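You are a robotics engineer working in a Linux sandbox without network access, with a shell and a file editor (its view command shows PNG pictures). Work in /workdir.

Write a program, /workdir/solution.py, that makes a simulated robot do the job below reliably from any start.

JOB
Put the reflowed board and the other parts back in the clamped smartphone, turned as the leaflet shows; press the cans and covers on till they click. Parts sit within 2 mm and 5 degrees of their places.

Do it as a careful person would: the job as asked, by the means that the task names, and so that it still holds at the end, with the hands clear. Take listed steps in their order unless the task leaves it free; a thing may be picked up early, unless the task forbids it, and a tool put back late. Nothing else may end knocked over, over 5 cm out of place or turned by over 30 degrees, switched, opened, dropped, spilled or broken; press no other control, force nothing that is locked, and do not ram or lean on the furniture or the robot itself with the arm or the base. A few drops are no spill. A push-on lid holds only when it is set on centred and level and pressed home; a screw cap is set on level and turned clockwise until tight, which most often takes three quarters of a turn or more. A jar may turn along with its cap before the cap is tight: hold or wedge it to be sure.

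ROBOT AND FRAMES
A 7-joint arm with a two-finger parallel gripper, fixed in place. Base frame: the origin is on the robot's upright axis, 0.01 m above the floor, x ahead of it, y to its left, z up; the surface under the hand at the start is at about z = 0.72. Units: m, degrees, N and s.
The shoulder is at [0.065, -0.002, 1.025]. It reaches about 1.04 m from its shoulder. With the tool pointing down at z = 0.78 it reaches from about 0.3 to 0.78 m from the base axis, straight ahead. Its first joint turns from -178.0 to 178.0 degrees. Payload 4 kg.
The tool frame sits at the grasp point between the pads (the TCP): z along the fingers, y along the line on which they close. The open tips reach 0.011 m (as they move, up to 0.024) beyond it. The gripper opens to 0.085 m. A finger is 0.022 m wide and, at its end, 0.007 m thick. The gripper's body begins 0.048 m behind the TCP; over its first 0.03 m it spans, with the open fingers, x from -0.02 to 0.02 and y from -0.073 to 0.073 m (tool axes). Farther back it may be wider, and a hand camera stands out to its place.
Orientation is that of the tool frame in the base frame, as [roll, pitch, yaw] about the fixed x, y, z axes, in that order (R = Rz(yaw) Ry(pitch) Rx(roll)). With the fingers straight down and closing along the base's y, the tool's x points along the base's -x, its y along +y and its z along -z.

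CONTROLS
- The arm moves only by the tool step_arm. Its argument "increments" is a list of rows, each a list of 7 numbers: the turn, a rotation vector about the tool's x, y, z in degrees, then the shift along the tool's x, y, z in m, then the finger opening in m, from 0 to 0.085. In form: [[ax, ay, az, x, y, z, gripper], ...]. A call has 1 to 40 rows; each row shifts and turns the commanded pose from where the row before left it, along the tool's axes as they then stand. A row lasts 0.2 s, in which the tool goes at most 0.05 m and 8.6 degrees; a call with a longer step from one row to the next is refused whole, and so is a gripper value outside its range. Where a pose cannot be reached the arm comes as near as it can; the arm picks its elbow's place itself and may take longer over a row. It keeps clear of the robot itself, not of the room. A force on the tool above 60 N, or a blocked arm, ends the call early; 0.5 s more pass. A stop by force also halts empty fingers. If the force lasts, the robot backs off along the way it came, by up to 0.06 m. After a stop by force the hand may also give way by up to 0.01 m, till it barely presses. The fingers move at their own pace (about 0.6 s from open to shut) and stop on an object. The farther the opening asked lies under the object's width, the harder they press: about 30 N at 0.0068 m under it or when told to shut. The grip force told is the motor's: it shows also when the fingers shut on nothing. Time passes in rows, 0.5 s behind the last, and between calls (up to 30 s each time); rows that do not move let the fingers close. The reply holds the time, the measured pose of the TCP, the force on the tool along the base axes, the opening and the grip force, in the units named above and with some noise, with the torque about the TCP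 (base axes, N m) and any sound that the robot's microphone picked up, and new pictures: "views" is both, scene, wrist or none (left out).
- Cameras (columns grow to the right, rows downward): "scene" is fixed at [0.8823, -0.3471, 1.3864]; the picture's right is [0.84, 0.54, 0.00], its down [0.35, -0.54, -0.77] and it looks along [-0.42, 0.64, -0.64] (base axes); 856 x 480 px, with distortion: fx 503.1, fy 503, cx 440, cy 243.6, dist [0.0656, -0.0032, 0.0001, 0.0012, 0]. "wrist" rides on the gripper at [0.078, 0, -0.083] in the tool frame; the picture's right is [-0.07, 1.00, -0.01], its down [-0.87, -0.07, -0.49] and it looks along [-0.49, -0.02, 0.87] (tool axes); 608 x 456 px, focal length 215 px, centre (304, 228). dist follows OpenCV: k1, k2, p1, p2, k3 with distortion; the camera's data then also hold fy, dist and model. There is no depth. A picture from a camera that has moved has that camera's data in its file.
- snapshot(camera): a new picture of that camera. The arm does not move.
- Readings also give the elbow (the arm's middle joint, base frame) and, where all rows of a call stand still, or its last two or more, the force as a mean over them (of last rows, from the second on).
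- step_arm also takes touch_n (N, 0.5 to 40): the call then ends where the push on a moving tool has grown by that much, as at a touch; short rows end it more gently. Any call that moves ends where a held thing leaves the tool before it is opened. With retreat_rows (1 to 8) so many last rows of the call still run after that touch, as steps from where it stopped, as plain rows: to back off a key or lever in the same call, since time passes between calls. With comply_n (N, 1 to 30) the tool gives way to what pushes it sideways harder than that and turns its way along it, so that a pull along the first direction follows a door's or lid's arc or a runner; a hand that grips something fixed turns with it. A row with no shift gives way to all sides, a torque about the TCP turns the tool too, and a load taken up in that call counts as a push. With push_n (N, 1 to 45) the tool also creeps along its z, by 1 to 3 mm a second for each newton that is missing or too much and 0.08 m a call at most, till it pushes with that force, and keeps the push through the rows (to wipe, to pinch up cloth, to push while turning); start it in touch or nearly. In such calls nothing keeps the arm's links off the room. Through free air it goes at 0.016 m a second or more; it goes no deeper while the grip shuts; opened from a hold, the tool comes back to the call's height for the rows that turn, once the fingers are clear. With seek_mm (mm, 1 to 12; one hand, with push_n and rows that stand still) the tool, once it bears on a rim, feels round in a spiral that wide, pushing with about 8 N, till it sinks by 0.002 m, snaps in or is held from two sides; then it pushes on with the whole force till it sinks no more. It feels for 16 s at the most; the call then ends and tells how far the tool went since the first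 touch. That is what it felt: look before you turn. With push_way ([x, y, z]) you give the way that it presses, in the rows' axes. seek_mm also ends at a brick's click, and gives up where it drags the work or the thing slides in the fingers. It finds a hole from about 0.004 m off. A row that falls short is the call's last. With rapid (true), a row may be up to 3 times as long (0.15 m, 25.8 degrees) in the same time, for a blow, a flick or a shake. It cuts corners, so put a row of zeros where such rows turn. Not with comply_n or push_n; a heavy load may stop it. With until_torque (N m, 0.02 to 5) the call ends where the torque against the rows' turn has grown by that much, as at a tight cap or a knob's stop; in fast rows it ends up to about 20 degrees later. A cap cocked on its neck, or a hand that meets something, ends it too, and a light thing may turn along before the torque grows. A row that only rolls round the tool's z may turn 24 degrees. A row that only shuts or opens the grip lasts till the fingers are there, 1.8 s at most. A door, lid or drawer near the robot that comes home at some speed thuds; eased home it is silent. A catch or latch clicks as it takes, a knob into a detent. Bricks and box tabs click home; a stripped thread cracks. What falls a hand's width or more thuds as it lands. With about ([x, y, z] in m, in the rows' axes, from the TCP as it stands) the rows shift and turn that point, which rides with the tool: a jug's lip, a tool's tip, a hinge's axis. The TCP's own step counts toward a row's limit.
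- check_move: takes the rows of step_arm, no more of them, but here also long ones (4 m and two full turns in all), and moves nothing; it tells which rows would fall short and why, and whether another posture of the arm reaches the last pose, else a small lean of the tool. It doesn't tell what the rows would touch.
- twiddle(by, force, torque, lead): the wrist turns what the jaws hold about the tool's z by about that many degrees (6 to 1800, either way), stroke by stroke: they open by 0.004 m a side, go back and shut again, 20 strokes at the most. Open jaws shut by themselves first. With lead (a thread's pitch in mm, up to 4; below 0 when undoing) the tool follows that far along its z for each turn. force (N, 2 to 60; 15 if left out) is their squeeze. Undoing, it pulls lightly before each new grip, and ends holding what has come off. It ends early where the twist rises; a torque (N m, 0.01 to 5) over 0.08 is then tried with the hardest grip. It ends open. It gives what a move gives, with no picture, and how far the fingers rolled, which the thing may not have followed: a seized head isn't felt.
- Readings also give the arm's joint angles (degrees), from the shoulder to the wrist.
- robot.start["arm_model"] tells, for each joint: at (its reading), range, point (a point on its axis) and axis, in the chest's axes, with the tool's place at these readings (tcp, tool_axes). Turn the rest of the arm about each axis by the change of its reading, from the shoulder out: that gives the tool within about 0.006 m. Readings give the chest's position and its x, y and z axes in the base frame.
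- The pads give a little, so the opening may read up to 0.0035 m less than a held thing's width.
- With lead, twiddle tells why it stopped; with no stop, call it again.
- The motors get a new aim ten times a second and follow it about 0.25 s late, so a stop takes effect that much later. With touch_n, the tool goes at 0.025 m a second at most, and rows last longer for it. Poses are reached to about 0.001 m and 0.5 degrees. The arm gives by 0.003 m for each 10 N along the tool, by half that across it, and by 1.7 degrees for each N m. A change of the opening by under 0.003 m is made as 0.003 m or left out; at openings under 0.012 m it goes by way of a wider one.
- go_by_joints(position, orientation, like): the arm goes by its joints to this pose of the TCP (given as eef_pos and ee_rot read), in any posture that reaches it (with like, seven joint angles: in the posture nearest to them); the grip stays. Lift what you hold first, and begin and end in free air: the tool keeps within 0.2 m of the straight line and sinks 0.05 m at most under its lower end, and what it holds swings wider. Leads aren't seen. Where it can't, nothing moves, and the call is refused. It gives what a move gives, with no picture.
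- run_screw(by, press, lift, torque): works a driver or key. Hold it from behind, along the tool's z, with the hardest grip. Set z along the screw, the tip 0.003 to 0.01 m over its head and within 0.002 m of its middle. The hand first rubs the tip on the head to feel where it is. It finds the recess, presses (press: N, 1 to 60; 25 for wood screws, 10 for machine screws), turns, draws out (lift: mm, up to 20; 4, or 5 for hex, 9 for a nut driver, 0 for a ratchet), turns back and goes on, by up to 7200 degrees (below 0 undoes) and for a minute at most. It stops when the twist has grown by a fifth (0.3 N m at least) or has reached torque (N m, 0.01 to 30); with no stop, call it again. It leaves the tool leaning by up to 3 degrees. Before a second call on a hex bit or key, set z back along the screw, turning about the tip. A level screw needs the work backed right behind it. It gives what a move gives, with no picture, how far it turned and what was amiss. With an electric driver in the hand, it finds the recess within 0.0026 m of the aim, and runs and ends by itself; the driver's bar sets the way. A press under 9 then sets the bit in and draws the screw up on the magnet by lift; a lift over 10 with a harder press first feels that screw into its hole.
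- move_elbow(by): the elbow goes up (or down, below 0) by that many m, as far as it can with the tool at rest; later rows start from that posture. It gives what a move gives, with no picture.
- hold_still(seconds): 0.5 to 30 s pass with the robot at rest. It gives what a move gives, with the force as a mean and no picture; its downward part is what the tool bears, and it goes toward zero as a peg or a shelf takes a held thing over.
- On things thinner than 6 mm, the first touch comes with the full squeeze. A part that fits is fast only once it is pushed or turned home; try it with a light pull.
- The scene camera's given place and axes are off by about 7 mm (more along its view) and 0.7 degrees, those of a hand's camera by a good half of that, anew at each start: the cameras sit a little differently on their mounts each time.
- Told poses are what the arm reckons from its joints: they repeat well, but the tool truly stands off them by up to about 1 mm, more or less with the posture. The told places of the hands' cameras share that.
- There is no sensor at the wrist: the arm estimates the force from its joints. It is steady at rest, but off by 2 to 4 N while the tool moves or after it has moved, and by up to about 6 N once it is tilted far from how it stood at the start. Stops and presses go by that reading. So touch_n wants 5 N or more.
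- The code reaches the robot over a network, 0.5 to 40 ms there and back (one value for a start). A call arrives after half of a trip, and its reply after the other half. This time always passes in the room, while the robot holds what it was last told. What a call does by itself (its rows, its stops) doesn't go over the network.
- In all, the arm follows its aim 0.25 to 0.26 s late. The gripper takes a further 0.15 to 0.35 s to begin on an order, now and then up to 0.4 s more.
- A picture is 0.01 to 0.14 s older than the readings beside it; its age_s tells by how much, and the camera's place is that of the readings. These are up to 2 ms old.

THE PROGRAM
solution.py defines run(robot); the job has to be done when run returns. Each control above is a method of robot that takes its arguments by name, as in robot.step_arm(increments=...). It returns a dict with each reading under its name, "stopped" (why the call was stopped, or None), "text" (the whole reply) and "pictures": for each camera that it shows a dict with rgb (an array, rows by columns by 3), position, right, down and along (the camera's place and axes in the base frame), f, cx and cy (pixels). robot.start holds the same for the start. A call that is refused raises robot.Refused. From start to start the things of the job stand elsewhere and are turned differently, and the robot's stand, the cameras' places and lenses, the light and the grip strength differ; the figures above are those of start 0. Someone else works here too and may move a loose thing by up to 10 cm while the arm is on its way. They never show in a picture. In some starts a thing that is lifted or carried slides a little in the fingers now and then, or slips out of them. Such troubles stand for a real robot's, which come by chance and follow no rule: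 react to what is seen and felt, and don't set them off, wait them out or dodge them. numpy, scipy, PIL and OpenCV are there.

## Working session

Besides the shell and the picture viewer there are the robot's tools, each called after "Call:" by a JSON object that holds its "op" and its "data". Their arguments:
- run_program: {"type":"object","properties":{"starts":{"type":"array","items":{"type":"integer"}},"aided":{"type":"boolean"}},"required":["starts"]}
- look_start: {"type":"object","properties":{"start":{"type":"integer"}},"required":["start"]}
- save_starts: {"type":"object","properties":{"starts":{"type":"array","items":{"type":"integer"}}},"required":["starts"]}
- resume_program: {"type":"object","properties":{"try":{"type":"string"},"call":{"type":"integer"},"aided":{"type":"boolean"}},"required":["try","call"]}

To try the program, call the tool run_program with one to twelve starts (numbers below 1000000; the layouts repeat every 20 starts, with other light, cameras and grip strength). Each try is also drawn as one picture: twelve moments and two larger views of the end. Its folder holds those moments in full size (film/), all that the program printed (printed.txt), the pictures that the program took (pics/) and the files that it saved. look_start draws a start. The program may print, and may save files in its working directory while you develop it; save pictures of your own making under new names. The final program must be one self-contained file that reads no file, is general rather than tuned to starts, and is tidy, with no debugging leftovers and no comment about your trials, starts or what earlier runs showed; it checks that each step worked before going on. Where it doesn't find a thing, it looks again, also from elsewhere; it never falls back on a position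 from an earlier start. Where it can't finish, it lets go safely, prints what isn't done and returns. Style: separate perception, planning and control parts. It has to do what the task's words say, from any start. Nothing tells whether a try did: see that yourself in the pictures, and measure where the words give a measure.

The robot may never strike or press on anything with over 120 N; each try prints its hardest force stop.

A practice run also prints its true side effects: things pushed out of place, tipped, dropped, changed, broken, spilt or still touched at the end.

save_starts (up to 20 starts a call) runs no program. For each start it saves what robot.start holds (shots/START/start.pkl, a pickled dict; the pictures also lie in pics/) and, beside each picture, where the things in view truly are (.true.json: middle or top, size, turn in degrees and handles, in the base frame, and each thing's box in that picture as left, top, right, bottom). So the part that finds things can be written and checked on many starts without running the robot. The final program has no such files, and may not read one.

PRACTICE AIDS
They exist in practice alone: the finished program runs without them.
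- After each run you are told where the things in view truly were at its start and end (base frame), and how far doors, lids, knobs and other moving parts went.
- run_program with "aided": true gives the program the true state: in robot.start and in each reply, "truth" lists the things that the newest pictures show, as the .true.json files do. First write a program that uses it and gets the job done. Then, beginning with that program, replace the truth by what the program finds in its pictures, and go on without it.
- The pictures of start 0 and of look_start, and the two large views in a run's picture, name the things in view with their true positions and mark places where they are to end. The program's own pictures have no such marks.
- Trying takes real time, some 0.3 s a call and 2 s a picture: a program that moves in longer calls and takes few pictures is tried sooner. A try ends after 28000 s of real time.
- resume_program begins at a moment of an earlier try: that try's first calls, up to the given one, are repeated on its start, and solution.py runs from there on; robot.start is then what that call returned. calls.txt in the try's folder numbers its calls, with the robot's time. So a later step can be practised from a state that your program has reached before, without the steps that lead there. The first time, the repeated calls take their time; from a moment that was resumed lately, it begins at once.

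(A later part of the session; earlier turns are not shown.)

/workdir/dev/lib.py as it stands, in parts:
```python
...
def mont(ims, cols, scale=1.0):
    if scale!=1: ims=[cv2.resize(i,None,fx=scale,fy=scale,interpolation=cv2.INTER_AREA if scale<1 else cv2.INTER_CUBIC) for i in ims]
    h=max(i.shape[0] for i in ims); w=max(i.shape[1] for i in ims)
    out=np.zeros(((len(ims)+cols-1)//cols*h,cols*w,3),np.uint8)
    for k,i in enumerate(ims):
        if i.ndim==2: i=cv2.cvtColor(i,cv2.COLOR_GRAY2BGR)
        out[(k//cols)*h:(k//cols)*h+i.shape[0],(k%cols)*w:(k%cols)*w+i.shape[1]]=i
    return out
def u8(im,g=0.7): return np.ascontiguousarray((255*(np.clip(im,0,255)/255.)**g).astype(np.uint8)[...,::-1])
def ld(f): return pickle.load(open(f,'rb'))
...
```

```bash
cd /workdir && cat src/20_view.py src/25_edges.py src/40_arm.py
```

```text
# =============================================================================================
# Perception: pictures
# =============================================================================================

class View:
    """A picture with the place of its camera; mount is the camera's true pose in its told one."""

    def __init__(self, picture, mount=np.eye(4), blockers=()):
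        axes = np.array([picture["right"], picture["down"], picture["along"]]).T
        self.told = pose(1000 * np.array(picture["position"]), Rotation.from_matrix(axes).as_matrix())
        self.pose = self.told @ mount
        self.focal = np.array([picture["f"], picture.get("fy", picture["f"])])
        self.middle = np.array([picture["cx"], picture["cy"]]) - 0.5
        self.image = picture["rgb"].astype(np.float32)
        if "dist" in picture:
            matrix = np.vstack([np.column_stack([np.diag(self.focal), self.middle]), Z])
            self.image = cv2.undistort(self.image, matrix, np.array(picture["dist"]))
        self.blockers = list(blockers)

    @property
    def eye(self):
        return self.pose[:3, 3]

    def project(self, points, camera=None):
        local = apply(inv(self.pose if camera is None else camera), points)
        return self.middle + self.focal * local[..., :2] / np.maximum(local[..., 2:], 1.0)

    def rays(self, pixels):
        return unit(np.insert((pixels - self.middle) / self.focal, 2, 1.0, -1)) @ self.pose[:3, :3].T

    def shows(self, pixels, margin=4):
        return np.all((pixels > margin) & (pixels < np.array(self.image.shape[1::-1]) - margin), axis=-1)

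    def sample(self, pixels):
        """Colours at a two-dimensional array of pixel places."""
        return cv2.remap(self.image, pixels.astype(np.float32), None, cv2.INTER_CUBIC, borderMode=cv2.BORDER_REPLICATE)


# =============================================================================================
# Perception: fitting a body's edges to pictures
# =============================================================================================

class Edges:
    """The edges of a body that stand clear in a view, and the picture's contrast across them."""

    STEP = 0.5

    def __init__(self, view, body, others, reach):
        self.view = view
        size = np.ptp(body.prisms[0].outline, axis=0).max()
        points, tangents = map(np.vstack, zip(*[
            prism.rim(np.clip(np.ptp(prism.outline, axis=0).max() / 25, 0.7 if size < 30 else 1.0, 3)) for prism in body.prisms]))
        places = body.to_base(points)
        pixels = view.project(places)
        along = unit(view.project(body.to_base(points + 0.1 * tangents)) - pixels)
        across = along @ [[0, 1], [-1, 0]]

        probes = pixels[:, None] + across[:, None] * np.array([-1.4, -0.1, 0.1, 1.4])[:, None]
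        depth, paint, owner = (a.reshape(-1, 4) for a in
                               cast([body, *others, *view.blockers], view.eye, view.rays(probes.reshape(-1, 2))))
        own = (owner[:, 1:3] == 0) & (paint[:, 1:3] != UNKNOWN)
        steady = (paint[:, [0, 3]] == paint[:, 1:3]) | (paint[:, 1:3] == UNKNOWN)
        keep = (view.shows(pixels) & own.any(1) & steady.all(1) & (paint[:, 1] != paint[:, 2]) & (paint != HIDDEN).all(1)
                & (depth[:, 1:3].min(1) > np.linalg.norm(places - view.eye, axis=1) - 0.6))
        self.points, self.pixels, self.across = points[keep], pixels[keep], across[keep]
        self.offsets = np.arange(-reach, reach + 0.01, self.STEP)
        self.contrast = self._contrast(along[keep], paint[keep, 1:3]) if keep.any() else np.zeros((0, len(self.offsets)))

    def _contrast(self, along, paints):
        """For each edge point and offset, how well the change of colour suits its paints, from 0 to 1."""
        offsets = self.offsets[0] + self.STEP * np.arange(-3, len(self.offsets) + 3)
        line = self.pixels[:, None] + self.across[:, None] * offsets[:, None]
        colours = np.mean([self.view.sample(line + aside * along[:, None]) for aside in (-0.7, 0, 0.7)], axis=0)
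        before, after = (np.where((paints[:, i] == UNKNOWN)[:, None, None], seen, COLOURS[paints[:, i]][:, None])
                         for i, seen in enumerate((colours[:, :-6], colours[:, 6:])))
        change = np.maximum(((colours[:, 4:-2] - colours[:, 2:-4]) * unit(after - before)).sum(2), 0)
        return change / (change + 20)

    def score(self, shifts):
        """Total contrast for each row of shifts across the edges."""
        columns = np.clip(np.rint((shifts - self.offsets[0]) / self.STEP).astype(int), 0, len(self.offsets) - 1)
        return (self.contrast[np.arange(len(self.points)), columns] * (abs(shifts) < self.offsets[-1])).sum(-1)

    def peaks(self, width):
        """Offset and strength of the best contrast near each edge point."""
        left, middle, right = self.contrast[:, :-2], self.contrast[:, 1:-1], self.contrast[:, 2:]
        place = self.offsets[1:-1] + self.STEP * np.clip((left - right) / (2 * (left - 2 * middle + right) - 1e-9), -1, 1)
        strength = middle * ((middle >= left) & (middle > right))
        best = (np.arange(len(place)), np.argmax(strength * np.exp(-0.5 * (place / width) ** 2), axis=1))
        return place[best], strength[best]


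@dataclass
class Fit:
    body: Body
    support: float          # share of the expected edges that the pictures show
    count: int              # number of expected edge points
    mount: np.ndarray       # correction to the cameras' pose


def align(views, body, spread, others=(), search=True, rounds=3):
    """Fit a body to views of it.

    spread gives the expected errors of its position and turn in its own axes and then, if they are
    to be fitted too, of its relative scale and of the camera's position and turn on its mount.
    """
    spread = np.pad(np.array(spread, float), (0, 13 - len(spread)))
    free = np.flatnonzero(spread)
    cameras = [view.pose for view in views]
    views = [copy.copy(view) for view in views]

    def model(values):
        full = np.zeros(13)
        full[free] = values * spread[free]
        return (Body(body.prisms, body.pose @ pose(full[:3], rot(full[3:6])), body.scale * (1 + full[6])),
                pose(full[7:10], rot(full[10:])))

    def observe(values, reach):
        """The edges, and how far each moves across itself with each value."""
        shape, mount = model(values)
        for view, camera in zip(views, cameras):
            view.pose = camera @ mount
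        edges = [Edges(view, shape, others, reach) for view in views]
        nudged = [model(values + step) for step in 1e-3 * np.eye(len(free))]
        return edges, [1e3 * np.column_stack([((e.view.project(b.to_base(e.points), camera @ m) - e.pixels) * e.across).sum(1)
                                              for b, m in nudged]) for e, camera in zip(edges, cameras)]

    values = np.zeros(len(free))
    if search:
        size = np.ptp(body.prisms[0].outline, axis=0).max()
        error = spread[:3].max() + spread[7:10].max() + size / 2 * (np.radians(spread[5]) + spread[6])
        reach = np.ceil(min(25, 2 + 2.5 * error * views[0].focal[0] / norm(views[0].eye - body.pose[:3, 3])))
        edges, slopes = observe(values, reach)
        noise, best = np.random.default_rng(0), values[None]
        for width, count in ((1.0, 900), (0.4, 400), (0.2, 300), (0.1, 200)):
            trials = np.vstack([best, best[np.arange(count) % len(best)] + width * noise.normal(size=(count, len(free)))])
            scores = sum(e.score(trials @ slope.T) for e, slope in zip(edges, slopes))
            best = trials[np.argsort(-scores * np.exp(-0.01 * (trials ** 2).sum(1)))[:10]]
        values = best[0]

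    for width in np.geomspace(1.5, 0.8, rounds):
        edges, slopes = observe(values, 3)
        slope = np.vstack(slopes)
        offset, strength = map(np.concatenate, zip(*[e.peaks(width) for e in edges]))
        step = np.zeros(len(free))
        for tolerance in width * np.array([1, 0.7, 0.5, 0.4, 0.4]):
            weight = 10 * strength ** 2 / (1 + ((offset - slope @ step) / tolerance) ** 2) ** 1.5
            step = np.linalg.solve(slope.T * weight @ slope + np.eye(len(free)), slope.T @ (weight * offset) - values)
        values = values + step
    found = (abs(offset - slope @ step) < 0.7) & (strength > 0.2)
    shape, mount = model(values)
    return Fit(shape, found.sum() / max(len(found), 10), len(found), mount)


# =============================================================================================
# Control: the arm
# =============================================================================================

class Trouble(Exception):
    """A step did not work out."""


class Kinematics:
    """The arm's joints, for the posture with the elbow straight up."""

    def __init__(self, start):
        model = start["arm_model"]
        chest = pose(1000 * np.array(start["chest position"]), np.array(start["chest axes"]).T)
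        self.zero = np.array(model["at"])
        self.low, self.high = np.array(model["range"]).T
        self.points = apply(chest, 1000 * np.array(model["point"]))
        self.axes = unit(np.array(model["axis"]) @ chest[:3, :3].T)
        tool_axes = Rotation.from_matrix(np.array(model["tool_axes"]).T).as_matrix()
        self.tool = chest @ pose(1000 * np.array(model["tcp"]), tool_axes)
        self.shoulder = np.append(self.points[0, :2], self.points[1, 2])
        self.upper_arm = norm(self.points[3] - self.points[1])
        self.forearm = norm(self.points[5] - self.points[3])
        self.hand = norm(self.tool[:3, 3] - self.points[5])

    def forward(self, joints):
        """The tool's pose and its Jacobian."""
        T, points, axes = np.eye(4), [], []
        for point, axis, angle in zip(self.points, self.axes, joints - self.zero):
            points.append(apply(T, point))
            axes.append(T[:3, :3] @ axis)
            R = rot(axis * angle)
            T = T @ pose(point - R @ point, R)
        T = T @ self.tool
        return T, np.vstack([np.radians(np.cross(axes, T[:3, 3] - np.array(points))).T, np.array(axes).T])

    def outward(self, position):
        return bearing(position[:2] - self.shoulder[:2])

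    def slack(self, T):
        """How much farther the wrist could still go from the shoulder."""
        return self.upper_arm + self.forearm - norm(apply(T, -self.hand * Z) - self.shoulder)

    def solve(self, T, margin=4.0):
        """Joint angles for a tool pose, or None if it is out of reach."""
        if self.slack(T) < 3:
            return None
        wrist = apply(T, -self.hand * Z) - self.shoulder
        a, b, c = self.upper_arm, self.forearm, norm(wrist)
        bend = np.degrees(np.arccos(np.clip((c * c - a * a - b * b) / (2 * a * b), -1, 1)))
        lift = np.degrees(np.arccos(wrist[2] / c) - np.arccos(np.clip((a * a + c * c - b * b) / (2 * a * c), -1, 1)))
        out = bearing(wrist)
        local = rot(-Y * (lift + bend)) @ rot(-Z * out) @ T[:3, 2]
        joints = np.array([out, lift, 0, bend, -bearing(local), np.degrees(np.arccos(np.clip(local[2], -1, 1))),
                           wrap(bearing(T[:3, 1]) + 90 - out)])
        free = [0, 1, 3, 4, 5, 6]
        for _ in range(30):
            reached, jacobian = self.forward(joints)
            error = np.append(T[:3, 3] - reached[:3, 3], rotvec(T @ inv(reached)))
            if norm(error) < 0.01:
                joints = wrap(joints)
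                return joints if np.all((joints > self.low + margin) & (joints < self.high - margin)) else None
            step = np.linalg.lstsq(jacobian[:, free], error, rcond=None)[0]
            joints[free] += step * min(1.0, 20 / np.abs(step).max())
        return None


class Arm:
    """Moves the tool and keeps track of the pose that it is commanded to."""

    def __init__(self, robot):
        self.robot = robot
        self.kinematics = Kinematics(robot.start)
        self.sounds = []
        self._read(robot.start)
        self.opening = min(85.0, self.gap)
        self._resync()

    def _read(self, reply):
        self.reply = reply
        self.tool = pose(1000 * np.array(reply["eef_pos"]),
                         Rotation.from_euler("xyz", reply["ee_rot"], degrees=True).as_matrix())
        self.joints = np.array(reply["joint angles"])
        self.force = np.array(reply["force"])
        self.gap = 1000 * reply["finger_gap"]
        self.squeeze = reply["grasp_force"]
        self.stopped = reply["stopped"]
        hook(self)  #DBG

    def _resync(self):
        self.aim = self.tool.copy()

    def _rows(self, waypoints):
        """Rows through the waypoints, in the robot's own resolution so that the aim stays known."""
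        rows = []
        for waypoint in waypoints:
            step = inv(self.aim) @ waypoint
            angles, offset = np.round(rotvec(step), 2), np.round(step[:3, 3], 1)
            self.aim = self.aim @ pose(offset, rot(angles))
            rows.append([float(v) for v in (*angles, *(offset / 1000), round(self.opening, 1) / 1000)])
        return rows

    def follow(self, waypoints, free=True, **options):
        """One call through the waypoints. In free air the reading also corrects the known aim."""
        self._read(self.robot.step_arm(increments=self._rows(waypoints), **options))
        error = inv(self.aim) @ self.tool
        if self.stopped or free and (norm(error[:3, 3]) > 3 or norm(rotvec(error)) > 2):
            self._resync()

    def line(self, target, pace=25.0, **options):
        """Straight move; pace is the length of a row."""
        step = inv(self.aim) @ target
        count = max(1, int(np.ceil(max(norm(step[:3, 3]) / pace, norm(rotvec(step)) / 6) - 1e-3)))
        count = min(count, 40)
        self.follow([between(self.aim, target, (i + 1) / count) for i in range(count)], **options)

    def grip(self, opening):
        self.opening = float(np.clip(opening, 0, 85))
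        self.follow([self.aim], free=False)

    def swing(self, target):
        """Move by the joints, in legs short enough for the tool to keep its height."""
        joints = self.kinematics.solve(target)
        if joints is None:
            raise Trouble("a pose is out of reach")
        middle = self.kinematics.forward((self.joints + joints) / 2)[0]
        sag = (self.tool[2, 3] + target[2, 3]) / 2 - middle[2, 3]
        if abs(sag) > 8 and self.kinematics.solve(shift(z=sag) @ middle) is not None:
            self.swing(shift(z=sag) @ middle)
            if self.stopped:
                return
        angles = Rotation.from_matrix(target[:3, :3]).as_euler("xyz", degrees=True)
        self._read(self.robot.go_by_joints(position=(target[:3, 3] / 1000).tolist(), orientation=angles.tolist(),
                                           like=joints.tolist()))
        self._resync()
        if not self.stopped and norm(target[:3, 3] - self.tool[:3, 3]) < 3:
            self.aim = target.copy()

    def photograph(self, camera="wrist"):
        """Wait until the arm is at rest and take a picture."""
        self.follow([self.aim], free=False, views=camera)
        return self.reply["pictures"][camera]
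```

```bash
cd /workdir && cat exp.sh dev/dbg.py dev/man.py dev/exp8.py dev/lib.py tmp/v.py; ls runs/015_start11 | head -80
```

```text
#!/bin/bash
cd /workdir; cat src/0*.py dev/dbg.py src/1*.py src/2*.py src/40_arm.py dev/man.py "$@" > solution.py; python -m py_compile solution.py
import pickle, time
np.set_printoptions(suppress=True, precision=2, linewidth=220)
TRUTH = {}
CALLS = [-1]
_calls = open('calls_log.txt', 'a')
def hook(arm):
    o = arm.reply; CALLS[0] += 1
    for t in o.get('truth') or []: TRUTH[t['name']] = t
    known = ('time', 'eef_pos', 'ee_rot', 'force', 'wrist_torque', 'finger_gap', 'grasp_force', 'joint', 'elbow', 'chest', 'mean force', 'stops so far')
    extra = [l for l in o['text'].split('\n') if not l.startswith(known)]
    print(CALLS[0], o['time'], arm.tool[:3, 3], 'err', arm.tool[:3, 3] - getattr(arm, 'aim', arm.tool)[:3, 3], o['ee_rot'], 'F', o['force'], 'M', o['wrist_torque'], 'gap', round(arm.gap, 1), o['grasp_force'], ' | '.join(extra), file=_calls, flush=True)
def keep(arm, name):
    arm.photograph(); pickle.dump(dict(arm.reply), open(name + '.pkl', 'wb'))
def tpos(n): return 1000 * np.array(TRUTH[n]['centre'])


S=1.058
M11=pose((-1.27,-3.54,-4.27),rot((0.01,0.04,-0.26)))
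PH=Body(chassis(),pose((481.32,253.35,751.1),rot(Z*-50.64)),S)
BYNAME={p.name:p for p in PARTS}
NP=[0]
def look(a,name):
    pic=a.photograph(); NP[0]+=1; pickle.dump(dict(a.reply),open(f'{NP[0]:03d}_{name.replace(" ","_")}.pkl','wb'))
    return View(pic,M11,[fingers(a.tool,a.gap)])
def d6(T): return np.r_[T[:3,3],rotvec(T)].round(2)
def settle(a,T,tol=.15,tolz=.25,n=6):
    for i in range(n):
        a.line(shift(z=1)@T,pace=8); a.line(T)
        e=a.tool[:3,3]-T[:3,3]
        if norm(e[:2])<tol and abs(e[2])<tolz: break
    print('  settle',i,d6(inv(T)@a.tool))
def grip_pose(p,q,depth):
    w=S*p.size[1-q%2]
    return hand_down((S*p.handle[0],S*p.handle[1],S*p.size[2]-depth+tip_length(w)),90*q),w
def seat_of(p,ph=None): return (ph or PH).pose@shift(*(S*np.array(p.seat)))
def pick(a,p,q,depth,under=3):
    t=TRUTH[p.name]; T=pose((*(1000*np.array(t['centre'][:2])),1000*t['foot_top_z'][0]),rot(Z*t['yaw']))
    G,w=grip_pose(p,q,depth); K=a.kinematics
    T=min((T@turn(z=360*k/p.symmetry) for k in range(p.symmetry)),key=lambda T:abs(wrap(bearing((T@G)[:3,0])-K.outward(T[:3,3]))))
    a.swing(shift(z=50)@T@G@shift(x=-55)); a.opening=w+8; a.line(shift(z=20)@T@G@shift(x=-55)); v1=look(a,p.name+' a')
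    f=align([v1],Body(p.prisms,T,S),[1,1,.3,0,0,3])
    a.line(shift(z=12)@f.body.pose@G); v2=look(a,p.name+' b')
    f=align([v1,v2],f.body,[.5,.5,.7,.3,.3,1]); T=f.body.pose; print(p.name,'at',d6(T),f.support,f.count)
    T=pose(T[:3,3],rot(Z*yaw_of(T)))
    a.grip(w+4); settle(a,T@G,.3,.15)
    a.grip(w-under); print('  gripped',w,a.gap,a.squeeze,a.force,d6(inv(T@G)@a.tool)); H=inv(a.tool)@T
    a.line(shift(z=6)@a.aim,pace=3); v=look(a,p.name+' held')
    f=align([v],Body(p.prisms,a.tool@H,S),[.5,.5,.2,.5,1,1]); print('  held',d6(H@G),d6(inv(a.tool)@f.body.pose@G),f.support,f.count,a.gap)
    a.line(shift(z=45)@a.aim)
    return inv(v.blockers[0].pose)@f.body.pose,G,w
def hover(a,p,H,G,done,h=5):
    a.swing(shift(z=35)@seat_of(p)@G); a.line(shift(z=h)@seat_of(p)@G,pace=10); v=look(a,p.name+' hover')
    others=[Body(d.prisms,seat_of(d),S) for d in done]
    f=align([v],Body(p.prisms,a.tool@H,S),[.5,.5,.1,.3,.5,1],[PH]+others); H=inv(a.tool)@f.body.pose
    g=align([v],PH,[.3,.3,0.05,0,0,.1],[f.body]+others,search=False)
    print('  hover',d6(H@G),round(f.support,2),f.count,'phone',d6(inv(PH.pose)@g.body.pose),round(g.support,2),g.count,a.gap)
    return H,g.body
def extra(a):
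    known = ('time', 'eef_pos', 'ee_rot', 'force', 'wrist_torque', 'finger_gap', 'grasp_force', 'joint', 'elbow', 'chest', 'mean force', 'stops so far')
    return [l for l in a.reply['text'].split('\n') if not l.startswith(known)]
def steps(a,seat,H,vec,n,stop=99):
    for i in range(n):
        a.line(shift(*(seat[:3,:3]@vec))@a.aim,free=False)
        lag=(a.aim[:3,3]-a.tool[:3,3])@unit(seat[:3,:3]@vec)
        print('    aim',(inv(seat)@a.aim@H)[:3,3].round(2),'is',d6(inv(seat)@a.tool@H),'F',(a.force@seat[:3,:3]).round(1),round(a.gap,1),*extra(a))
        if lag>stop: break
def locate(a,p,q,T=None):
    if T is None:
        t=TRUTH[p.name]; T=pose((*(1000*np.array(t['centre'][:2])),1000*t['foot_top_z'][0]),rot(Z*t['yaw']))
    G,w=grip_pose(p,q,1); K=a.kinematics
    T=min((T@turn(z=360*k/p.symmetry) for k in range(p.symmetry)),key=lambda T:abs(wrap(bearing((T@G)[:3,0])-K.outward(T[:3,3]))))
    a.swing(shift(z=50)@T@G@shift(x=-55)); a.opening=w+8; a.line(shift(z=20)@T@G@shift(x=-55)); v1=look(a,p.name+' a')
    f=align([v1],Body(p.prisms,T,S),[1,1,.3,0,0,3])
    a.line(shift(z=12)@f.body.pose@G); v2=look(a,p.name+' b')
    f=align([v1,v2],f.body,[.5,.5,.7,.3,.3,1]); T=f.body.pose; print(p.name,'at',d6(T),f.support,f.count)
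    T=pose((*T[:2,3],733.05 if p.kind=='can' else 732.25 if p.kind=='cover' else 734.35),rot(Z*yaw_of(T)))
    return align([v2],Body(p.prisms,T,S),[.5,.5,0,0,0,1]).body.pose
def start(robot):
    a=Arm(robot); K=a.kinematics
    P=(tpos('port board')+tpos('card tray'))/2; az=K.outward(P)
    a.swing(hand_down([*P[:2],920],az+100)); a.swing(hand_down([*P[:2],900],az)); look(a,'over')
    return a
def probe(a,F,T,gap,over=2.5,up=2.5):
    a.line(shift(z=up)@T); a.line(shift(z=-over)@T,pace=2,free=False)
    L=inv(F)@a.tool@shift(z=tip_length(gap)); r=(L[:3,3].round(2),(a.force@F[:3,:3]).round(1),round(a.gap,1))
    a.line(shift(z=up)@T,free=False); return r
PH=PH.moved(shift(z=.2)@PH.pose)
def settle(a,T,tol=.17,tolz=.6,n=40):
    a.line(T,pace=6)
    for i in range(n):
        e=(inv(T)@a.tool)[:3,3]; miss=(abs(e)-(tol,tol,tolz)).max()
        if miss<0: break
        a.follow([shift(z=1.05 if miss<.13 else 5)@T,T])
    a.line(pose(a.tool[:3,3],T[:3,:3]))
    print('  settle',i,d6(inv(T)@a.tool))
def pick(a,p,q,depth,under=2.5):
    T=locate(a,p,q); G,w=grip_pose(p,q,depth)
    a.grip(w+4); settle(a,T@G,.45,.2); H=inv(a.tool)@T; T0=a.tool
    a.grip(w-under); print('  gripped',round(a.gap-w,2),a.squeeze,a.force,d6(inv(T0)@a.tool),*extra(a)); H[1,3]=inv(G)[1,3]
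    a.line(shift(z=6)@a.aim,pace=3); v=look(a,p.name+' held')
    f=align([v],Body(p.prisms,a.tool@H,S),[.4,.4,.1,.5,.5,.5]); print('  held',d6(H@G),d6(inv(a.tool)@f.body.pose@G),round(f.support,2),f.count,round(a.gap-w,2),a.squeeze)
    a.line(shift(z=45)@a.aim)
    return inv(v.blockers[0].pose)@f.body.pose,G,w
def inspect(a,p,seat,ph,done,tag):
    a.line(a.aim@shift(x=-60)); v=look(a,p.name+' '+tag)
    others=[Body(d.prisms,seat_of(d),S) for d in done]
    f=align([v],Body(p.prisms,seat,S),[.7,.7,.1,.3,.3,2],[ph]+others)
    g=align([v],PH,[.3,.3,0.05,0,0,.1],[f.body]+others,search=False)
    print('  '+tag,d6(inv(seat_of(p,g.body))@f.body.pose),round(f.support,2),f.count)
def rub(a,seat,Hp,r=2):
    C=a.aim; a.follow([shift(*(r*min(1,(i+1)/12,(39-i)/6)*np.array([np.cos(i*.7),np.sin(i*.7)])))@C for i in range(40)],free=False)
    print('    rubbed',d6(inv(seat)@a.tool@Hp),a.force,*extra(a))
def run(robot):
    a=start(robot); done=[]
    for name,q,depth,off in (('reflowed main board',1,3,(0,0)),('small shield can',1,3,(0,0)),('large shield can',0,3,(.6,.5)),('macro camera',0,3,(.6,.5)),('wide camera',1,3,(0,0)),('main camera',1,3,(-1,1)),('loudspeaker',1,3,(.7,.7))):
        p=BYNAME[name]
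        H,G,w=pick(a,p,q,depth)
        H,ph=hover(a,p,H,G,done,7); seat=seat_of(p,ph)
        T=seat@G; T=shift(*((seat@shift(*off))[:3,3]-(T@H)[:3,3]))@T
        settle(a,shift(z=3.6 if 'board' in name else 2.8)@T); print('  call',CALLS[0])
        steps(a,seat,H,-1.05*Z,8,.8); look(a,name+' down')
        a.grip(w+2); print('  open',a.gap,a.force,*extra(a)); a.line(shift(z=12)@a.aim,pace=4)
        inspect(a,p,seat,ph,done,'after')
        a.grip(4); Hp=inv(hand_down((0,0,S*p.height+tip_length(4)),90*q))
        a.line(shift(z=8)@seat@inv(Hp)); a.line(shift(z=3)@seat@inv(Hp))
        steps(a,seat,Hp,-2.1*Z,14,7)
        a.line(shift(z=a.tool[2,3]-1.5-a.aim[2,3])@a.aim,free=False); rub(a,seat,Hp)
        steps(a,seat,Hp,-3.15*Z,14,9)
        a.line(shift(z=15)@seat@inv(Hp),pace=6)
        inspect(a,p,seat,ph,done,'pressed')
        a.line(shift(z=25)@a.aim); done.append(p); print('  call',CALLS[0])
import glob, pickle, sys, time, os
_src=[f for f in sorted(glob.glob('/workdir/src/*.py'))]
for _f in _src: exec(compile(open(_f).read(),_f,'exec'))
np.set_printoptions(suppress=True, precision=2, linewidth=200)
def mont(ims, cols, scale=1.0):
    if scale!=1: ims=[cv2.resize(i,None,fx=scale,fy=scale,interpolation=cv2.INTER_AREA if scale<1 else cv2.INTER_CUBIC) for i in ims]
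    h=max(i.shape[0] for i in ims); w=max(i.shape[1] for i in ims)
    out=np.zeros(((len(ims)+cols-1)//cols*h,cols*w,3),np.uint8)
    for k,i in enumerate(ims):
        if i.ndim==2: i=cv2.cvtColor(i,cv2.COLOR_GRAY2BGR)
        out[(k//cols)*h:(k//cols)*h+i.shape[0],(k%cols)*w:(k%cols)*w+i.shape[1]]=i
    return out
def u8(im,g=0.7): return np.ascontiguousarray((255*(np.clip(im,0,255)/255.)**g).astype(np.uint8)[...,::-1])
def ld(f): return pickle.load(open(f,'rb'))
def toolof(o): return pose(1000*np.array(o['eef_pos']),Rotation.from_euler('xyz',o['ee_rot'],degrees=True).as_matrix())
def truths(d):
    T={}
    for f in sorted(glob.glob(d+'/*.pkl')):
        for t in ld(f).get('truth',[]): T[t['name']]=t
    return T
M11=pose((-1.27,-3.54,-4.27),rot((0.01,0.04,-0.26)))
M1=pose((3.41,1.8,-0.62),rot((-0.02,0.08,-0.22)))
BYNAME={p.name:p for p in PARTS}
def overlay(v,body,others=(),size=300,pad=6,g=0.7):
    e=Edges(v,body,others,3); P=v.project(body.to_base(np.vstack([q.rim(2)[0] for q in body.prisms])))
    P=np.clip(P,0,v.image.shape[1::-1]); c=(P.min(0)+P.max(0))/2; k=size/(np.ptp(P,axis=0).max()+2*pad)
    im=cv2.warpAffine(u8(v.image,g),np.array([[k,0,size/2-k*c[0]],[0,k,size/2-k*c[1]]]),(size,size),flags=cv2.INTER_CUBIC)
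    if len(e.points):
        off,st=e.peaks(.8)
        for p,o,s in zip(e.pixels,off,st):
            cv2.circle(im,tuple(np.rint(((p-c)*k+size/2)*16).astype(int)),14,(0,255,0) if abs(o)<.7 and s>.2 else (0,0,255),-1,cv2.LINE_AA,4)
    return im
def scat(x,y,title,w=400,h=300):
    im=np.full((h,w,3),255,np.uint8); x=np.array(x,float); y=np.array(y,float)
    lo=np.array([x.min(),y.min()]); hi=np.array([x.max(),y.max()]); m=(hi-lo)*.06+1e-6; lo-=m; hi+=m
    f=lambda a,b:(int((a-lo[0])/(hi[0]-lo[0])*w),int(h-(b-lo[1])/(hi[1]-lo[1])*h))
    for k in (0,1):
        st=[s for s in (.01,.02,.05,.1,.2,.5,1,2,5,10,20,50,100,200,500) if (hi[k]-lo[k])/s<11][0]
        for t in np.arange(np.ceil(lo[k]/st),hi[k]/st)*st:
            p,q=(f(t,lo[1]),f(t,hi[1])) if k==0 else (f(lo[0],t),f(hi[0],t))
            cv2.line(im,p,q,(150,)*3 if abs(t)<1e-9 else (225,)*3); cv2.putText(im,f'{t:.3g}',(p[0]+1,p[1]-2),0,.33,(0,0,0))
    for a,b in zip(x,y): cv2.circle(im,f(a,b),2,(200,0,0),-1)
    cv2.putText(im,title,(40,12),0,.42,(0,0,200)); cv2.rectangle(im,(0,0),(w-1,h-1),(0,0,0)); return im
exec(open('/workdir/dev/lib.py').read())
# usage: out run_dir halfwidth numbers...
ims=[]; r=float(sys.argv[3])
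for n in sys.argv[4:]:
    f=glob.glob(f'runs/{sys.argv[2]}*/{int(n):03d}_*.pkl')[0]; o=ld(f); v=View(o['pictures']['wrist'],M11)
    u=v.project(apply(toolof(o),(0,0,tip_length(o['finger_gap']*1000)+3))); k=200/r
    im=cv2.warpAffine(u8(v.image),np.array([[k,0,200-k*u[0]],[0,k,140-k*u[1]]]),(400,280),flags=cv2.INTER_CUBIC)
    cv2.putText(im,os.path.basename(f)[:-4],(3,14),0,.45,(0,255,255)); ims.append(im)
cv2.imwrite(f'tmp/{sys.argv[1]}.png',mont(ims,min(3,len(ims))))
001_over.pkl
002_reflowed_main_board_a.pkl
003_reflowed_main_board_b.pkl
004_reflowed_main_board_held.pkl
005_reflowed_main_board_hover.pkl
006_reflowed_main_board_down.pkl
007_reflowed_main_board_after.pkl
008_reflowed_main_board_pressed.pkl
009_small_shield_can_a.pkl
010_small_shield_can_b.pkl
011_small_shield_can_held.pkl
012_small_shield_can_hover.pkl
013_small_shield_can_down.pkl
014_small_shield_can_after.pkl
015_small_shield_can_pressed.pkl
016_large_shield_can_a.pkl
017_large_shield_can_b.pkl
018_large_shield_can_held.pkl
019_large_shield_can_hover.pkl
020_large_shield_can_down.pkl
021_large_shield_can_after.pkl
022_large_shield_can_pressed.pkl
023_macro_camera_a.pkl
024_macro_camera_b.pkl
025_macro_camera_held.pkl
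026_macro_camera_hover.pkl
027_macro_camera_down.pkl
028_macro_camera_after.pkl
029_macro_camera_pressed.pkl
030_wide_camera_a.pkl
031_wide_camera_b.pkl
032_wide_camera_held.pkl
033_wide_camera_hover.pkl
034_wide_camera_down.pkl
035_wide_camera_after.pkl
036_wide_camera_pressed.pkl
037_main_camera_a.pkl
038_main_camera_b.pkl
039_main_camera_held.pkl
040_main_camera_hover.pkl
041_main_camera_down.pkl
042_main_camera_after.pkl
043_main_camera_pressed.pkl
044_loudspeaker_a.pkl
045_loudspeaker_b.pkl
046_loudspeaker_held.pkl
047_loudspeaker_hover.pkl
048_loudspeaker_down.pkl
049_loudspeaker_after.pkl
050_loudspeaker_pressed.pkl
calls.txt
calls_log.txt
film
film.png
pics
printed.txt
solution.py
```

```bash
cd /workdir && export OMP_NUM_THREADS=1 OPENBLAS_NUM_THREADS=1 && python tmp/v.py r15a 015 50 17 18 19 20 21 22 24 25 26 && grep -n "large shield\|macro\|  call\|settle\|hover\|held\|gripped" runs/015_start11/printed.txt | sed -n 1,50p | cut -c1-220
```

```text
2:  settle 2 [ 0.08 -0.01  0.36 -0.2  -0.1   0.09]
3:  gripped -0.14 17.7 [-1.5 -0.3  1.5] [ 0.12 -0.08 -0.    0.1  -0.    0.  ]
4:  held [-0.08  0.07 -0.36  0.2   0.1  -0.09] [ 0.09  0.19 -0.39 -0.09 -0.36 -0.13] 0.84 472 -0.14 17.9
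5:  hover [ 0.23  0.21 -0.38 -0.06 -0.31 -0.1 ] 0.77 472 phone [ 0.07  0.2  -0.01  0.    0.   -0.1 ] 0.7 214 44.3
6:  settle 6 [ 0.11  0.02  0.21  0.3  -0.   -0.14]
7:  call 28
22:  call 52
24:  settle 2 [ 0.17 -0.02  0.17  0.    0.1  -0.27]
25:  gripped -0.24 18.7 [-1.2  0.4  0.9] [ 0.03 -0.1   0.   -0.   -0.    0.3 ]
26:  held [-0.17  0.   -0.17 -0.   -0.1   0.27] [-0.23  0.09 -0.18  0.   -0.26  0.28] 0.61 36 -0.24 18.4
27:  hover [ 0.22  0.19 -0.16  0.02 -0.27  0.23] 0.32 38 phone [ 0.18  0.23 -0.01  0.    0.   -0.03] 0.75 202 13.2
28:  settle 39 [-0.01  0.27 -0.13  0.1   0.    0.03]
29:  call 111
44:  call 135
45:large shield can at [392.38 451.6  732.91  -0.49   0.37 106.09] 1.0 224
46:  settle 1 [-0.19  0.16 -0.06 -0.1  -0.2   0.11]
47:  gripped 0.11 18.2 [-0.8  0.6  1. ] [0. 0. 0. 0. 0. 0.]
48:  held [ 0.19  0.04  0.06  0.1   0.2  -0.11] [ 0.33 -0.08  0.02 -0.31 -0.91  0.33] 0.96 56 0.11 17.9
49:  hover [ 0.65 -0.09  0.03 -0.31 -0.93  0.39] 0.15 40 phone [ 0.29  0.09 -0.04  0.    0.   -0.02] 0.78 369 24.8
50:  settle 39 [-2.84 -0.18  1.5  -0.   -0.3  -0.26]
51:  call 193
67:  call 218
68:macro camera at [266.76 452.77 734.18  -0.03   0.05  94.37] 0.8430232558139535 172
69:  settle 0 [ 0.11  0.13 -0.18  0.   -0.1   0.07]
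70:  gripped -0.09 21.9 [-0.5  0.7  0.3] [ 0.1   0.01 -0.2   0.    0.    0.  ]
71:  held [-0.11  0.    0.18 -0.    0.1  -0.07] [-0.28  0.2   0.17  0.02  0.1  -0.07] 0.7 50 -0.09 21.6
72:  hover [-0.09  0.21  0.17  0.03  0.08 -0.07] 0.13 30 phone [ 0.19  0.04 -0.07  0.    0.   -0.02] 0.79 547 6.5
73:  settle 39 [-3.92 -1.51 -0.43  0.1  -0.3  -0.36]
74:  call 275
93:  call 303
95:  settle 0 [ 0.15 -0.15 -0.31  0.1  -0.   -0.16]
96:  gripped -0.01 17.4 [-1.4  1.3  0.8] [ 0.07  0.07 -0.1   0.    0.    0.  ]
97:  held [-0.15 -0.05  0.3  -0.1   0.    0.16] [-0.26 -0.06  0.3  -0.09 -0.02  0.14] 0.67 70 -0.01 17.4
98:  hover [-0.48  0.26  0.3  -0.06  0.    0.17] 0.64 69 phone [ 0.48  0.15 -0.    0.    0.   -0.05] 0.67 183 11.1
99:  settle 39 [-0.14  0.21 -0.37  0.1  -0.1  -0.09]
100:  call 360
113:    rubbed [ 1.17 -0.19 -0.37  0.1  -0.1  -0.01] [ 1.1 -0.6  1.1] stopped in row 19: the held thing left the tool; the commanded pose is now the measured one
118:  call 387
120:  settle 3 [-0.02 -0.12 -0.14 -0.2   0.   -0.16]
121:  gripped -0.25 19.1 [0.3 0.8 0.5] [0. 0. 0. 0. 0. 0.]
122:  held [ 0.02  0.09  0.14  0.2  -0.    0.16] [0.11 0.14 0.16 0.17 0.27 0.19] 0.75 96 -0.25 19.9
123:  hover [-0.03 -0.11  0.17  0.13  0.35  0.29] 0.61 95 phone [-0.06  0.47 -0.01  0.    0.   -0.02] 0.61 131 13.5
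124:  settle 7 [-0.17  0.08 -0.24 -0.1   0.2  -0.06]
125:  call 414
142:  call 440
144:  settle 0 [-0.29  0.23 -0.36 -0.   -0.1  -0.27]
145:  gripped 0.1 17.8 [-1.2  1.4  1.1] [-0.09 -0.05  0.    0.   -0.    0.4 ]
146:  held [0.29 0.   0.36 0.   0.1  0.27] [0.22 0.06 0.35 0.04 0.12 0.21] 0.67 64 0.1 17.8
147:  hover [0.28 0.28 0.34 0.03 0.13 0.14] 0.7 64 phone [ 0.24  0.16 -0.03  0.    0.   -0.04] 0.77 314 16.5
148:  settle 20 [ 0.14 -0.18 -0.61  0.1   0.    0.22]
```

View /workdir/tmp/r15a.png

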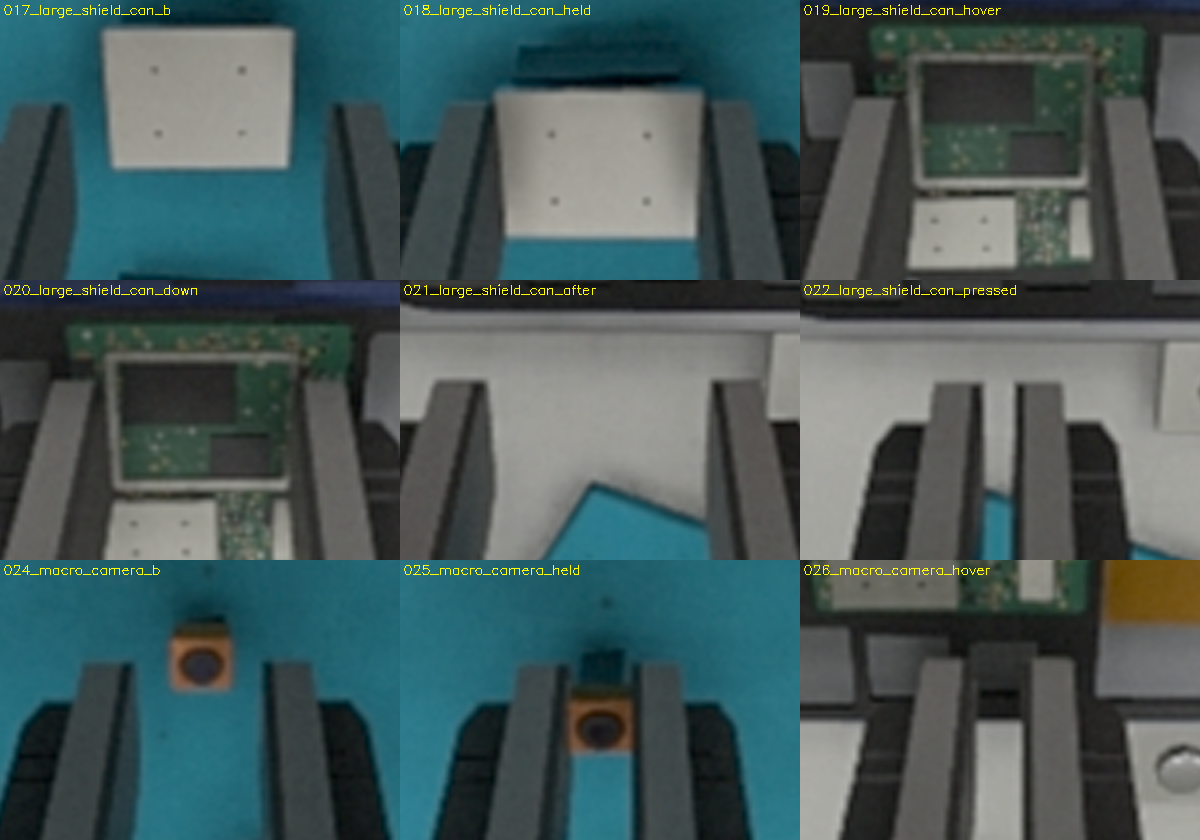

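```bash
cd /workdir && sed -n '147,156p;229,238p' runs/015_start11/calls_log.txt | cut -c1-330; grep -n "left the tool\|heard" runs/015_start11/calls_log.txt | cut -c1-30,150-400
```

```text
146 168.2 [392.4 451.3 762.3] err [ 0.01 -0.29  0.71] [179.9, 0.2, 106.0] F [-0.9, 0.1, 0.0] M [0.01, -0.28, 0.04] gap 27.3 18.5 
147 168.9 [392.2 451.4 761.5] err [-0.19 -0.19 -0.09] [179.9, 0.2, 106.0] F [-1.0, 0.0, -0.1] M [0.02, -0.29, 0.04] gap 27.3 17.9 
148 169.8 [392.5 451.6 806.5] err [ 0.11  0.01 -0.09] [-180.0, 0.2, 106.0] F [-1.2, -0.7, -0.3] M [0.22, -0.41, 0.1] gap 27.3 19.0 
149 172.9 [435.5 407.9 807.7] err [ 43.11 -43.69   1.11] [179.9, 0.0, 65.5] F [0.3, 1.1, 1.1] M [-0.14, -0.02, -0.01] gap 24.8 0.1 stopped: the held thing left the tool; the commanded pose is now the measured one
150 177.5 [523.1 268.7 780.7] err [-0.57  1.15 -0.56] [-180.0, 0.4, -50.5] F [-1.1, 0.4, 0.2] M [-0.05, -0.14, -0.08] gap 24.8 0.0 
151 178.2 [522.8 269.1 780.5] err [-0.87  1.55 -0.76] [-180.0, 0.3, -50.4] F [-1.1, 0.3, 0.2] M [-0.04, -0.14, -0.08] gap 24.8 0.0 
152 179.0 [523.6 268.9 775.9] err [-1.    1.37 -1.06] [179.9, 0.3, -50.4] F [-1.6, -0.3, -0.1] M [0.16, -0.33, -0.11] gap 24.8 0.2 
153 179.9 [523.9 268.9 776.3] err [-0.7   1.37 -0.66] [-180.0, 0.3, -50.4] F [-1.5, 0.0, 0.5] M [0.13, -0.35, -0.06] gap 24.8 0.1 
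154 180.8 [523.9 268.9 776. ] err [-0.7   1.37 -0.96] [-180.0, 0.3, -50.4] F [-1.7, 0.1, 1.0] M [0.05, -0.28, 0.2] gap 24.8 0.1 
155 181.7 [523.9 269.  776.1] err [-0.7   1.47 -0.86] [-180.0, 0.3, -50.4] F [-1.7, 0.7, 0.7] M [-0.02, -0.44, 0.16] gap 24.8 0.0 
228 260.9 [267.1 453.3 765.8] err [ 0.25  0.21 -0.27] [180.0, 0.1, 94.1] F [-0.4, 1.3, -0.7] M [-0.2, -0.16, -0.11] gap 8.9 22.2 
229 261.6 [267.1 453.2 765.7] err [ 0.25  0.11 -0.37] [180.0, 0.1, 94.1] F [-0.3, 1.3, -0.7] M [-0.2, -0.15, -0.11] gap 8.9 21.6 
230 262.5 [267.  453.1 811.2] err [0.15 0.01 0.13] [180.0, 0.1, 94.1] F [-0.2, 0.8, -0.1] M [0.09, -0.13, -0.15] gap 8.9 21.9 
231 266.5 [406.6 375.9 810.2] err [139.75 -77.19  -0.87] [-179.9, 0.1, 11.1] F [-0.9, 0.0, 0.1] M [-0.05, -0.22, 0.02] gap 1.1 0.1 stopped: the held thing left the tool; the commanded pose is now the measured one
232 269.6 [490.8 294.9 782. ] err [-1.22  1.98 -0.04] [-179.9, 0.3, -50.4] F [-1.4, 0.2, 0.3] M [0.25, -0.31, -0.14] gap 6.5 0.0 
233 270.3 [490.8 294.9 782. ] err [-1.22  1.98 -0.04] [-179.9, 0.3, -50.3] F [-1.3, 0.2, 0.2] M [0.26, -0.3, -0.14] gap 6.5 0.1 
234 271.1 [492.1 294.9 777.7] err [-1.03  2.23 -0.24] [-179.9, 0.3, -50.3] F [-0.2, 0.5, 0.7] M [0.16, -0.22, -0.03] gap 6.5 0.0 
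235 272.0 [492.6 294.5 778.2] err [-0.53  1.83  0.26] [-179.9, 0.3, -50.3] F [0.0, 1.0, 0.8] M [-0.07, -0.13, -0.03] gap 6.5 0.2 
236 272.9 [492.6 294.8 777.2] err [-0.53  2.13 -0.74] [-179.9, 0.3, -50.3] F [-1.4, 0.9, 0.4] M [-0.13, -0.47, 0.08] gap 6.5 0.2 
237 273.8 [492.1 294.9 777.4] err [-1.03  2.23 -0.54] [-179.9, 0.3, -50.3] F [-1.3, 1.1, 0.5] M [-0.06, -0.46, -0.13] gap 6.5 0.0 
50:49 63.0 [518.6 272.  787.5]held thing left the tool; the commanded pose is now the measured one
132:131 150.8 [516.1 287.8 776
133:132 152.1 [515.6 287.1 789the held thing left the tool; the commanded pose is now the measured one
150:149 172.9 [435.5 407.9 807eld thing left the tool; the commanded pose is now the measured one
216:215 243.8 [522.8 268.3 786he held thing left the tool; the commanded pose is now the measured one
232:231 266.5 [406.6 375.9 810eld thing left the tool; the commanded pose is now the measured one
381:380 419.2 [503.6 300.3 779the held thing left the tool; the commanded pose is now the measured one
438:437 476.1 [515.1 312.  791the held thing left the tool; the commanded pose is now the measured one
502:501 543.9 [448.6 196.8 789the held thing left the tool; the commanded pose is now the measured one
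```

```bash
cd /workdir && sed -n '29,44p;124,133p;148,158p' runs/015_start11/printed.txt | cut -c1-170
```

```text
  call 111
    aim [ 0.27 -0.02  1.98] is [ 0.24  0.27  2.43 -0.27  0.02 -0.26] F [-1.  -0.4  2. ] 13.2
    aim [ 0.27 -0.02  0.98] is [ 0.31  0.35  2.23 -0.27  0.02 -0.26] F [-1.  -0.6  3.5] 13.2
  open 15.100000000000001 [-0.2 -0.5  3.6]
  after [-0.18 -0.9   0.09 -0.04  0.04  2.16] 1.0 113
    aim [-0.01 -0.04  0.91] is [-0.05 -0.18  0.86 -0.1   0.   -0.03] F [-2.4  0.3  0. ] 0.0
    aim [-0.01 -0.04 -1.19] is [ 0.06  0.16  0.46 -0.   -0.   -0.03] F [-1.9  0.2  2.8] 0.0
    aim [-0.01 -0.04 -3.29] is [ 0.37  0.73  0.26  0.1  -0.   -0.03] F [-2.1 -0.8  6.4] 0.0
    aim [-0.01 -0.04 -5.39] is [ 0.32  0.98  0.06  0.2  -0.1  -0.03] F [-2.3 -0.9 10.3] 0.0
    aim [-0.01 -0.04 -7.49] is [ 0.26  1.12 -0.04  0.2  -0.   -0.03] F [-2.5 -1.7 12.9] 0.0
    rubbed [ 0.38  0.33  0.26 -0.   -0.1  -0.03] [-1.1  0.8  4.6]
    aim [-0.01 -0.04 -4.59] is [ 0.3   0.66  0.06  0.1  -0.   -0.03] F [-2.  -2.5  9.3] 0.0
    aim [-0.01 -0.04 -7.69] is [ 0.27  0.72 -0.14  0.1  -0.1  -0.03] F [-1.5 -3.7 14.3] 0.0
    aim [ -0.01  -0.04 -10.79] is [ 0.02  0.41 -1.24  0.1  -0.1  -0.03] F [-2.2 -5.2 19. ] 0.0 heard: snap
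  pressed [ 0.28  0.06 -0.01  0.12  0.01  0.61] 1.0 113
  call 135
  settle 7 [-0.17  0.08 -0.24 -0.1   0.2  -0.06]
  call 414
    aim [-0.84  0.95  1.84] is [-0.97  1.13  1.84  0.55  0.03 -0.23] F [-0.3 -0.7  0.2] 13.5
    aim [-0.84  0.95  0.84] is [-0.89  1.07  1.74  0.55  0.03 -0.23] F [-0.4 -1.5  2.2] 13.5
  open 15.9 [-0.7 -0.3  1.5]
  after [ 0.01 -0.22  0.03  0.12 -0.02  0.79] 0.93 124
    aim [0.03 0.02 0.9 ] is [ 0.06 -0.52  0.7   0.1  -0.1   0.06] F [-2.  -0.1  1.6] 4.1
    aim [ 0.03  0.02 -1.2 ] is [ 0.14  0.25 -0.3   0.2  -0.1   0.06] F [-1.2  0.3  4.7] 3.5
    aim [ 0.03  0.02 -3.3 ] is [ 0.    0.93 -0.6   0.3  -0.1   0.06] F [-1.4 -0.6  6.8] 0.0
    aim [ 0.03  0.02 -5.4 ] is [ 0.06  1.   -0.7   0.3  -0.1   0.16] F [-2.2 -1.8 10.5] 0.0
  settle 20 [ 0.14 -0.18 -0.61  0.1   0.    0.22]
  call 477
    aim [0.57 0.79 2.29] is [ 0.58  0.5   2.21  0.13  0.13 -0.35] F [0.1 0.3 0.3] 16.5
    aim [0.57 0.79 1.29] is [ 0.3   0.47  1.11  0.13  0.13 -0.35] F [-0.9 -0.7  0.7] 16.5
    aim [0.57 0.79 0.29] is [ 0.29  0.61  0.91  0.13  0.13 -0.35] F [-1.6 -0.8  2.1] 16.5
    aim [ 0.57  0.79 -0.71] is [ 0.22  0.53  0.81  0.13  0.13 -0.35] F [-1.7 -1.1  3.3] 16.5
  open 18.4 [-1.2  0.4  4.4]
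  after [ 0.15  0.17 -0.   -0.12  0.02  0.14] 1.0 58
    aim [ 0.   -0.05  0.95] is [-0.14  0.4   0.67  0.    0.1  -0.22] F [-1.6  0.3  0.6] 3.2
    aim [ 0.   -0.05 -1.15] is [-0.16  0.54 -0.43  0.    0.1  -0.22] F [-0.9  0.5  1.5] 2.7
    aim [ 0.   -0.05 -3.25] is [ 0.14  1.14 -0.73  0.3  -0.   -0.22] F [-1.9 -0.4  6.6] 0.0
```

```bash
cd /workdir && ls runs/008_start11/*.pkl | xargs -n1 basename | tr '\n' ' ' | cut -c1-1500; cat > tmp/a1.py <<'E'
exec(open('/workdir/dev/lib.py').read())
ims=[u8(ld(f'runs/008_start11/{n}.pkl')['pictures']['wrist']['rgb']) for n in sys.argv[2:]]
cv2.imwrite(f'tmp/{sys.argv[1]}.png',mont(ims,2))
E
```

```text
audio_jack_-150.pkl audio_jack_-30.pkl audio_jack_-90.pkl audio_jack_110.pkl audio_jack_40.pkl back_cover_-150.pkl back_cover_-30.pkl back_cover_-90.pkl back_cover_110.pkl back_cover_40.pkl board_cover_-150.pkl board_cover_-30.pkl board_cover_-90.pkl board_cover_110.pkl board_cover_40.pkl card_tray_-150.pkl card_tray_-30.pkl card_tray_-90.pkl card_tray_110.pkl card_tray_40.pkl coin_motor_-150.pkl coin_motor_-30.pkl coin_motor_-90.pkl coin_motor_110.pkl coin_motor_40.pkl earpiece_-150.pkl earpiece_-30.pkl earpiece_-90.pkl earpiece_110.pkl earpiece_40.pkl fing0.pkl fing12.pkl fing18.pkl fing27.pkl fing36.pkl fing45.pkl fing54.pkl fing6.pkl fing60.pkl fing66.pkl fing72.pkl fing78.pkl fing85.pkl large_shield_can_-150.pkl large_shield_can_-30.pkl large_shield_can_-90.pkl large_shield_can_110.pkl large_shield_can_40.pkl loudspeaker_-150.pkl loudspeaker_-30.pkl loudspeaker_-90.pkl loudspeaker_110.pkl loudspeaker_40.pkl lower_cover_-150.pkl lower_cover_-30.pkl lower_cover_-90.pkl lower_cover_110.pkl lower_cover_40.pkl macro_camera_-150.pkl macro_camera_-30.pkl macro_camera_-90.pkl macro_camera_110.pkl macro_camera_40.pkl main_camera_-150.pkl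 main_camera_-30.pkl main_camera_-90.pkl main_camera_110.pkl main_camera_40.pkl over.pkl ph_c-150.pkl ph_c-30.pkl ph_c-90.pkl ph_c150.pkl ph_c30.pkl ph_c90.pkl ph_t-90.pkl ph_t0.pkl ph_t150.pkl ph_t90.pkl phone_battery_-150.pkl phone_battery_-30.pkl phone_battery_-90.pkl phone_battery_110.pkl phone_battery_40.pkl port_board_-150.pkl port_board_-30
```

```bash
cd /workdir && python tmp/a1.py ph8v over ph_c-90 ph_c30 ph_t90
```

```text
(no output)
```

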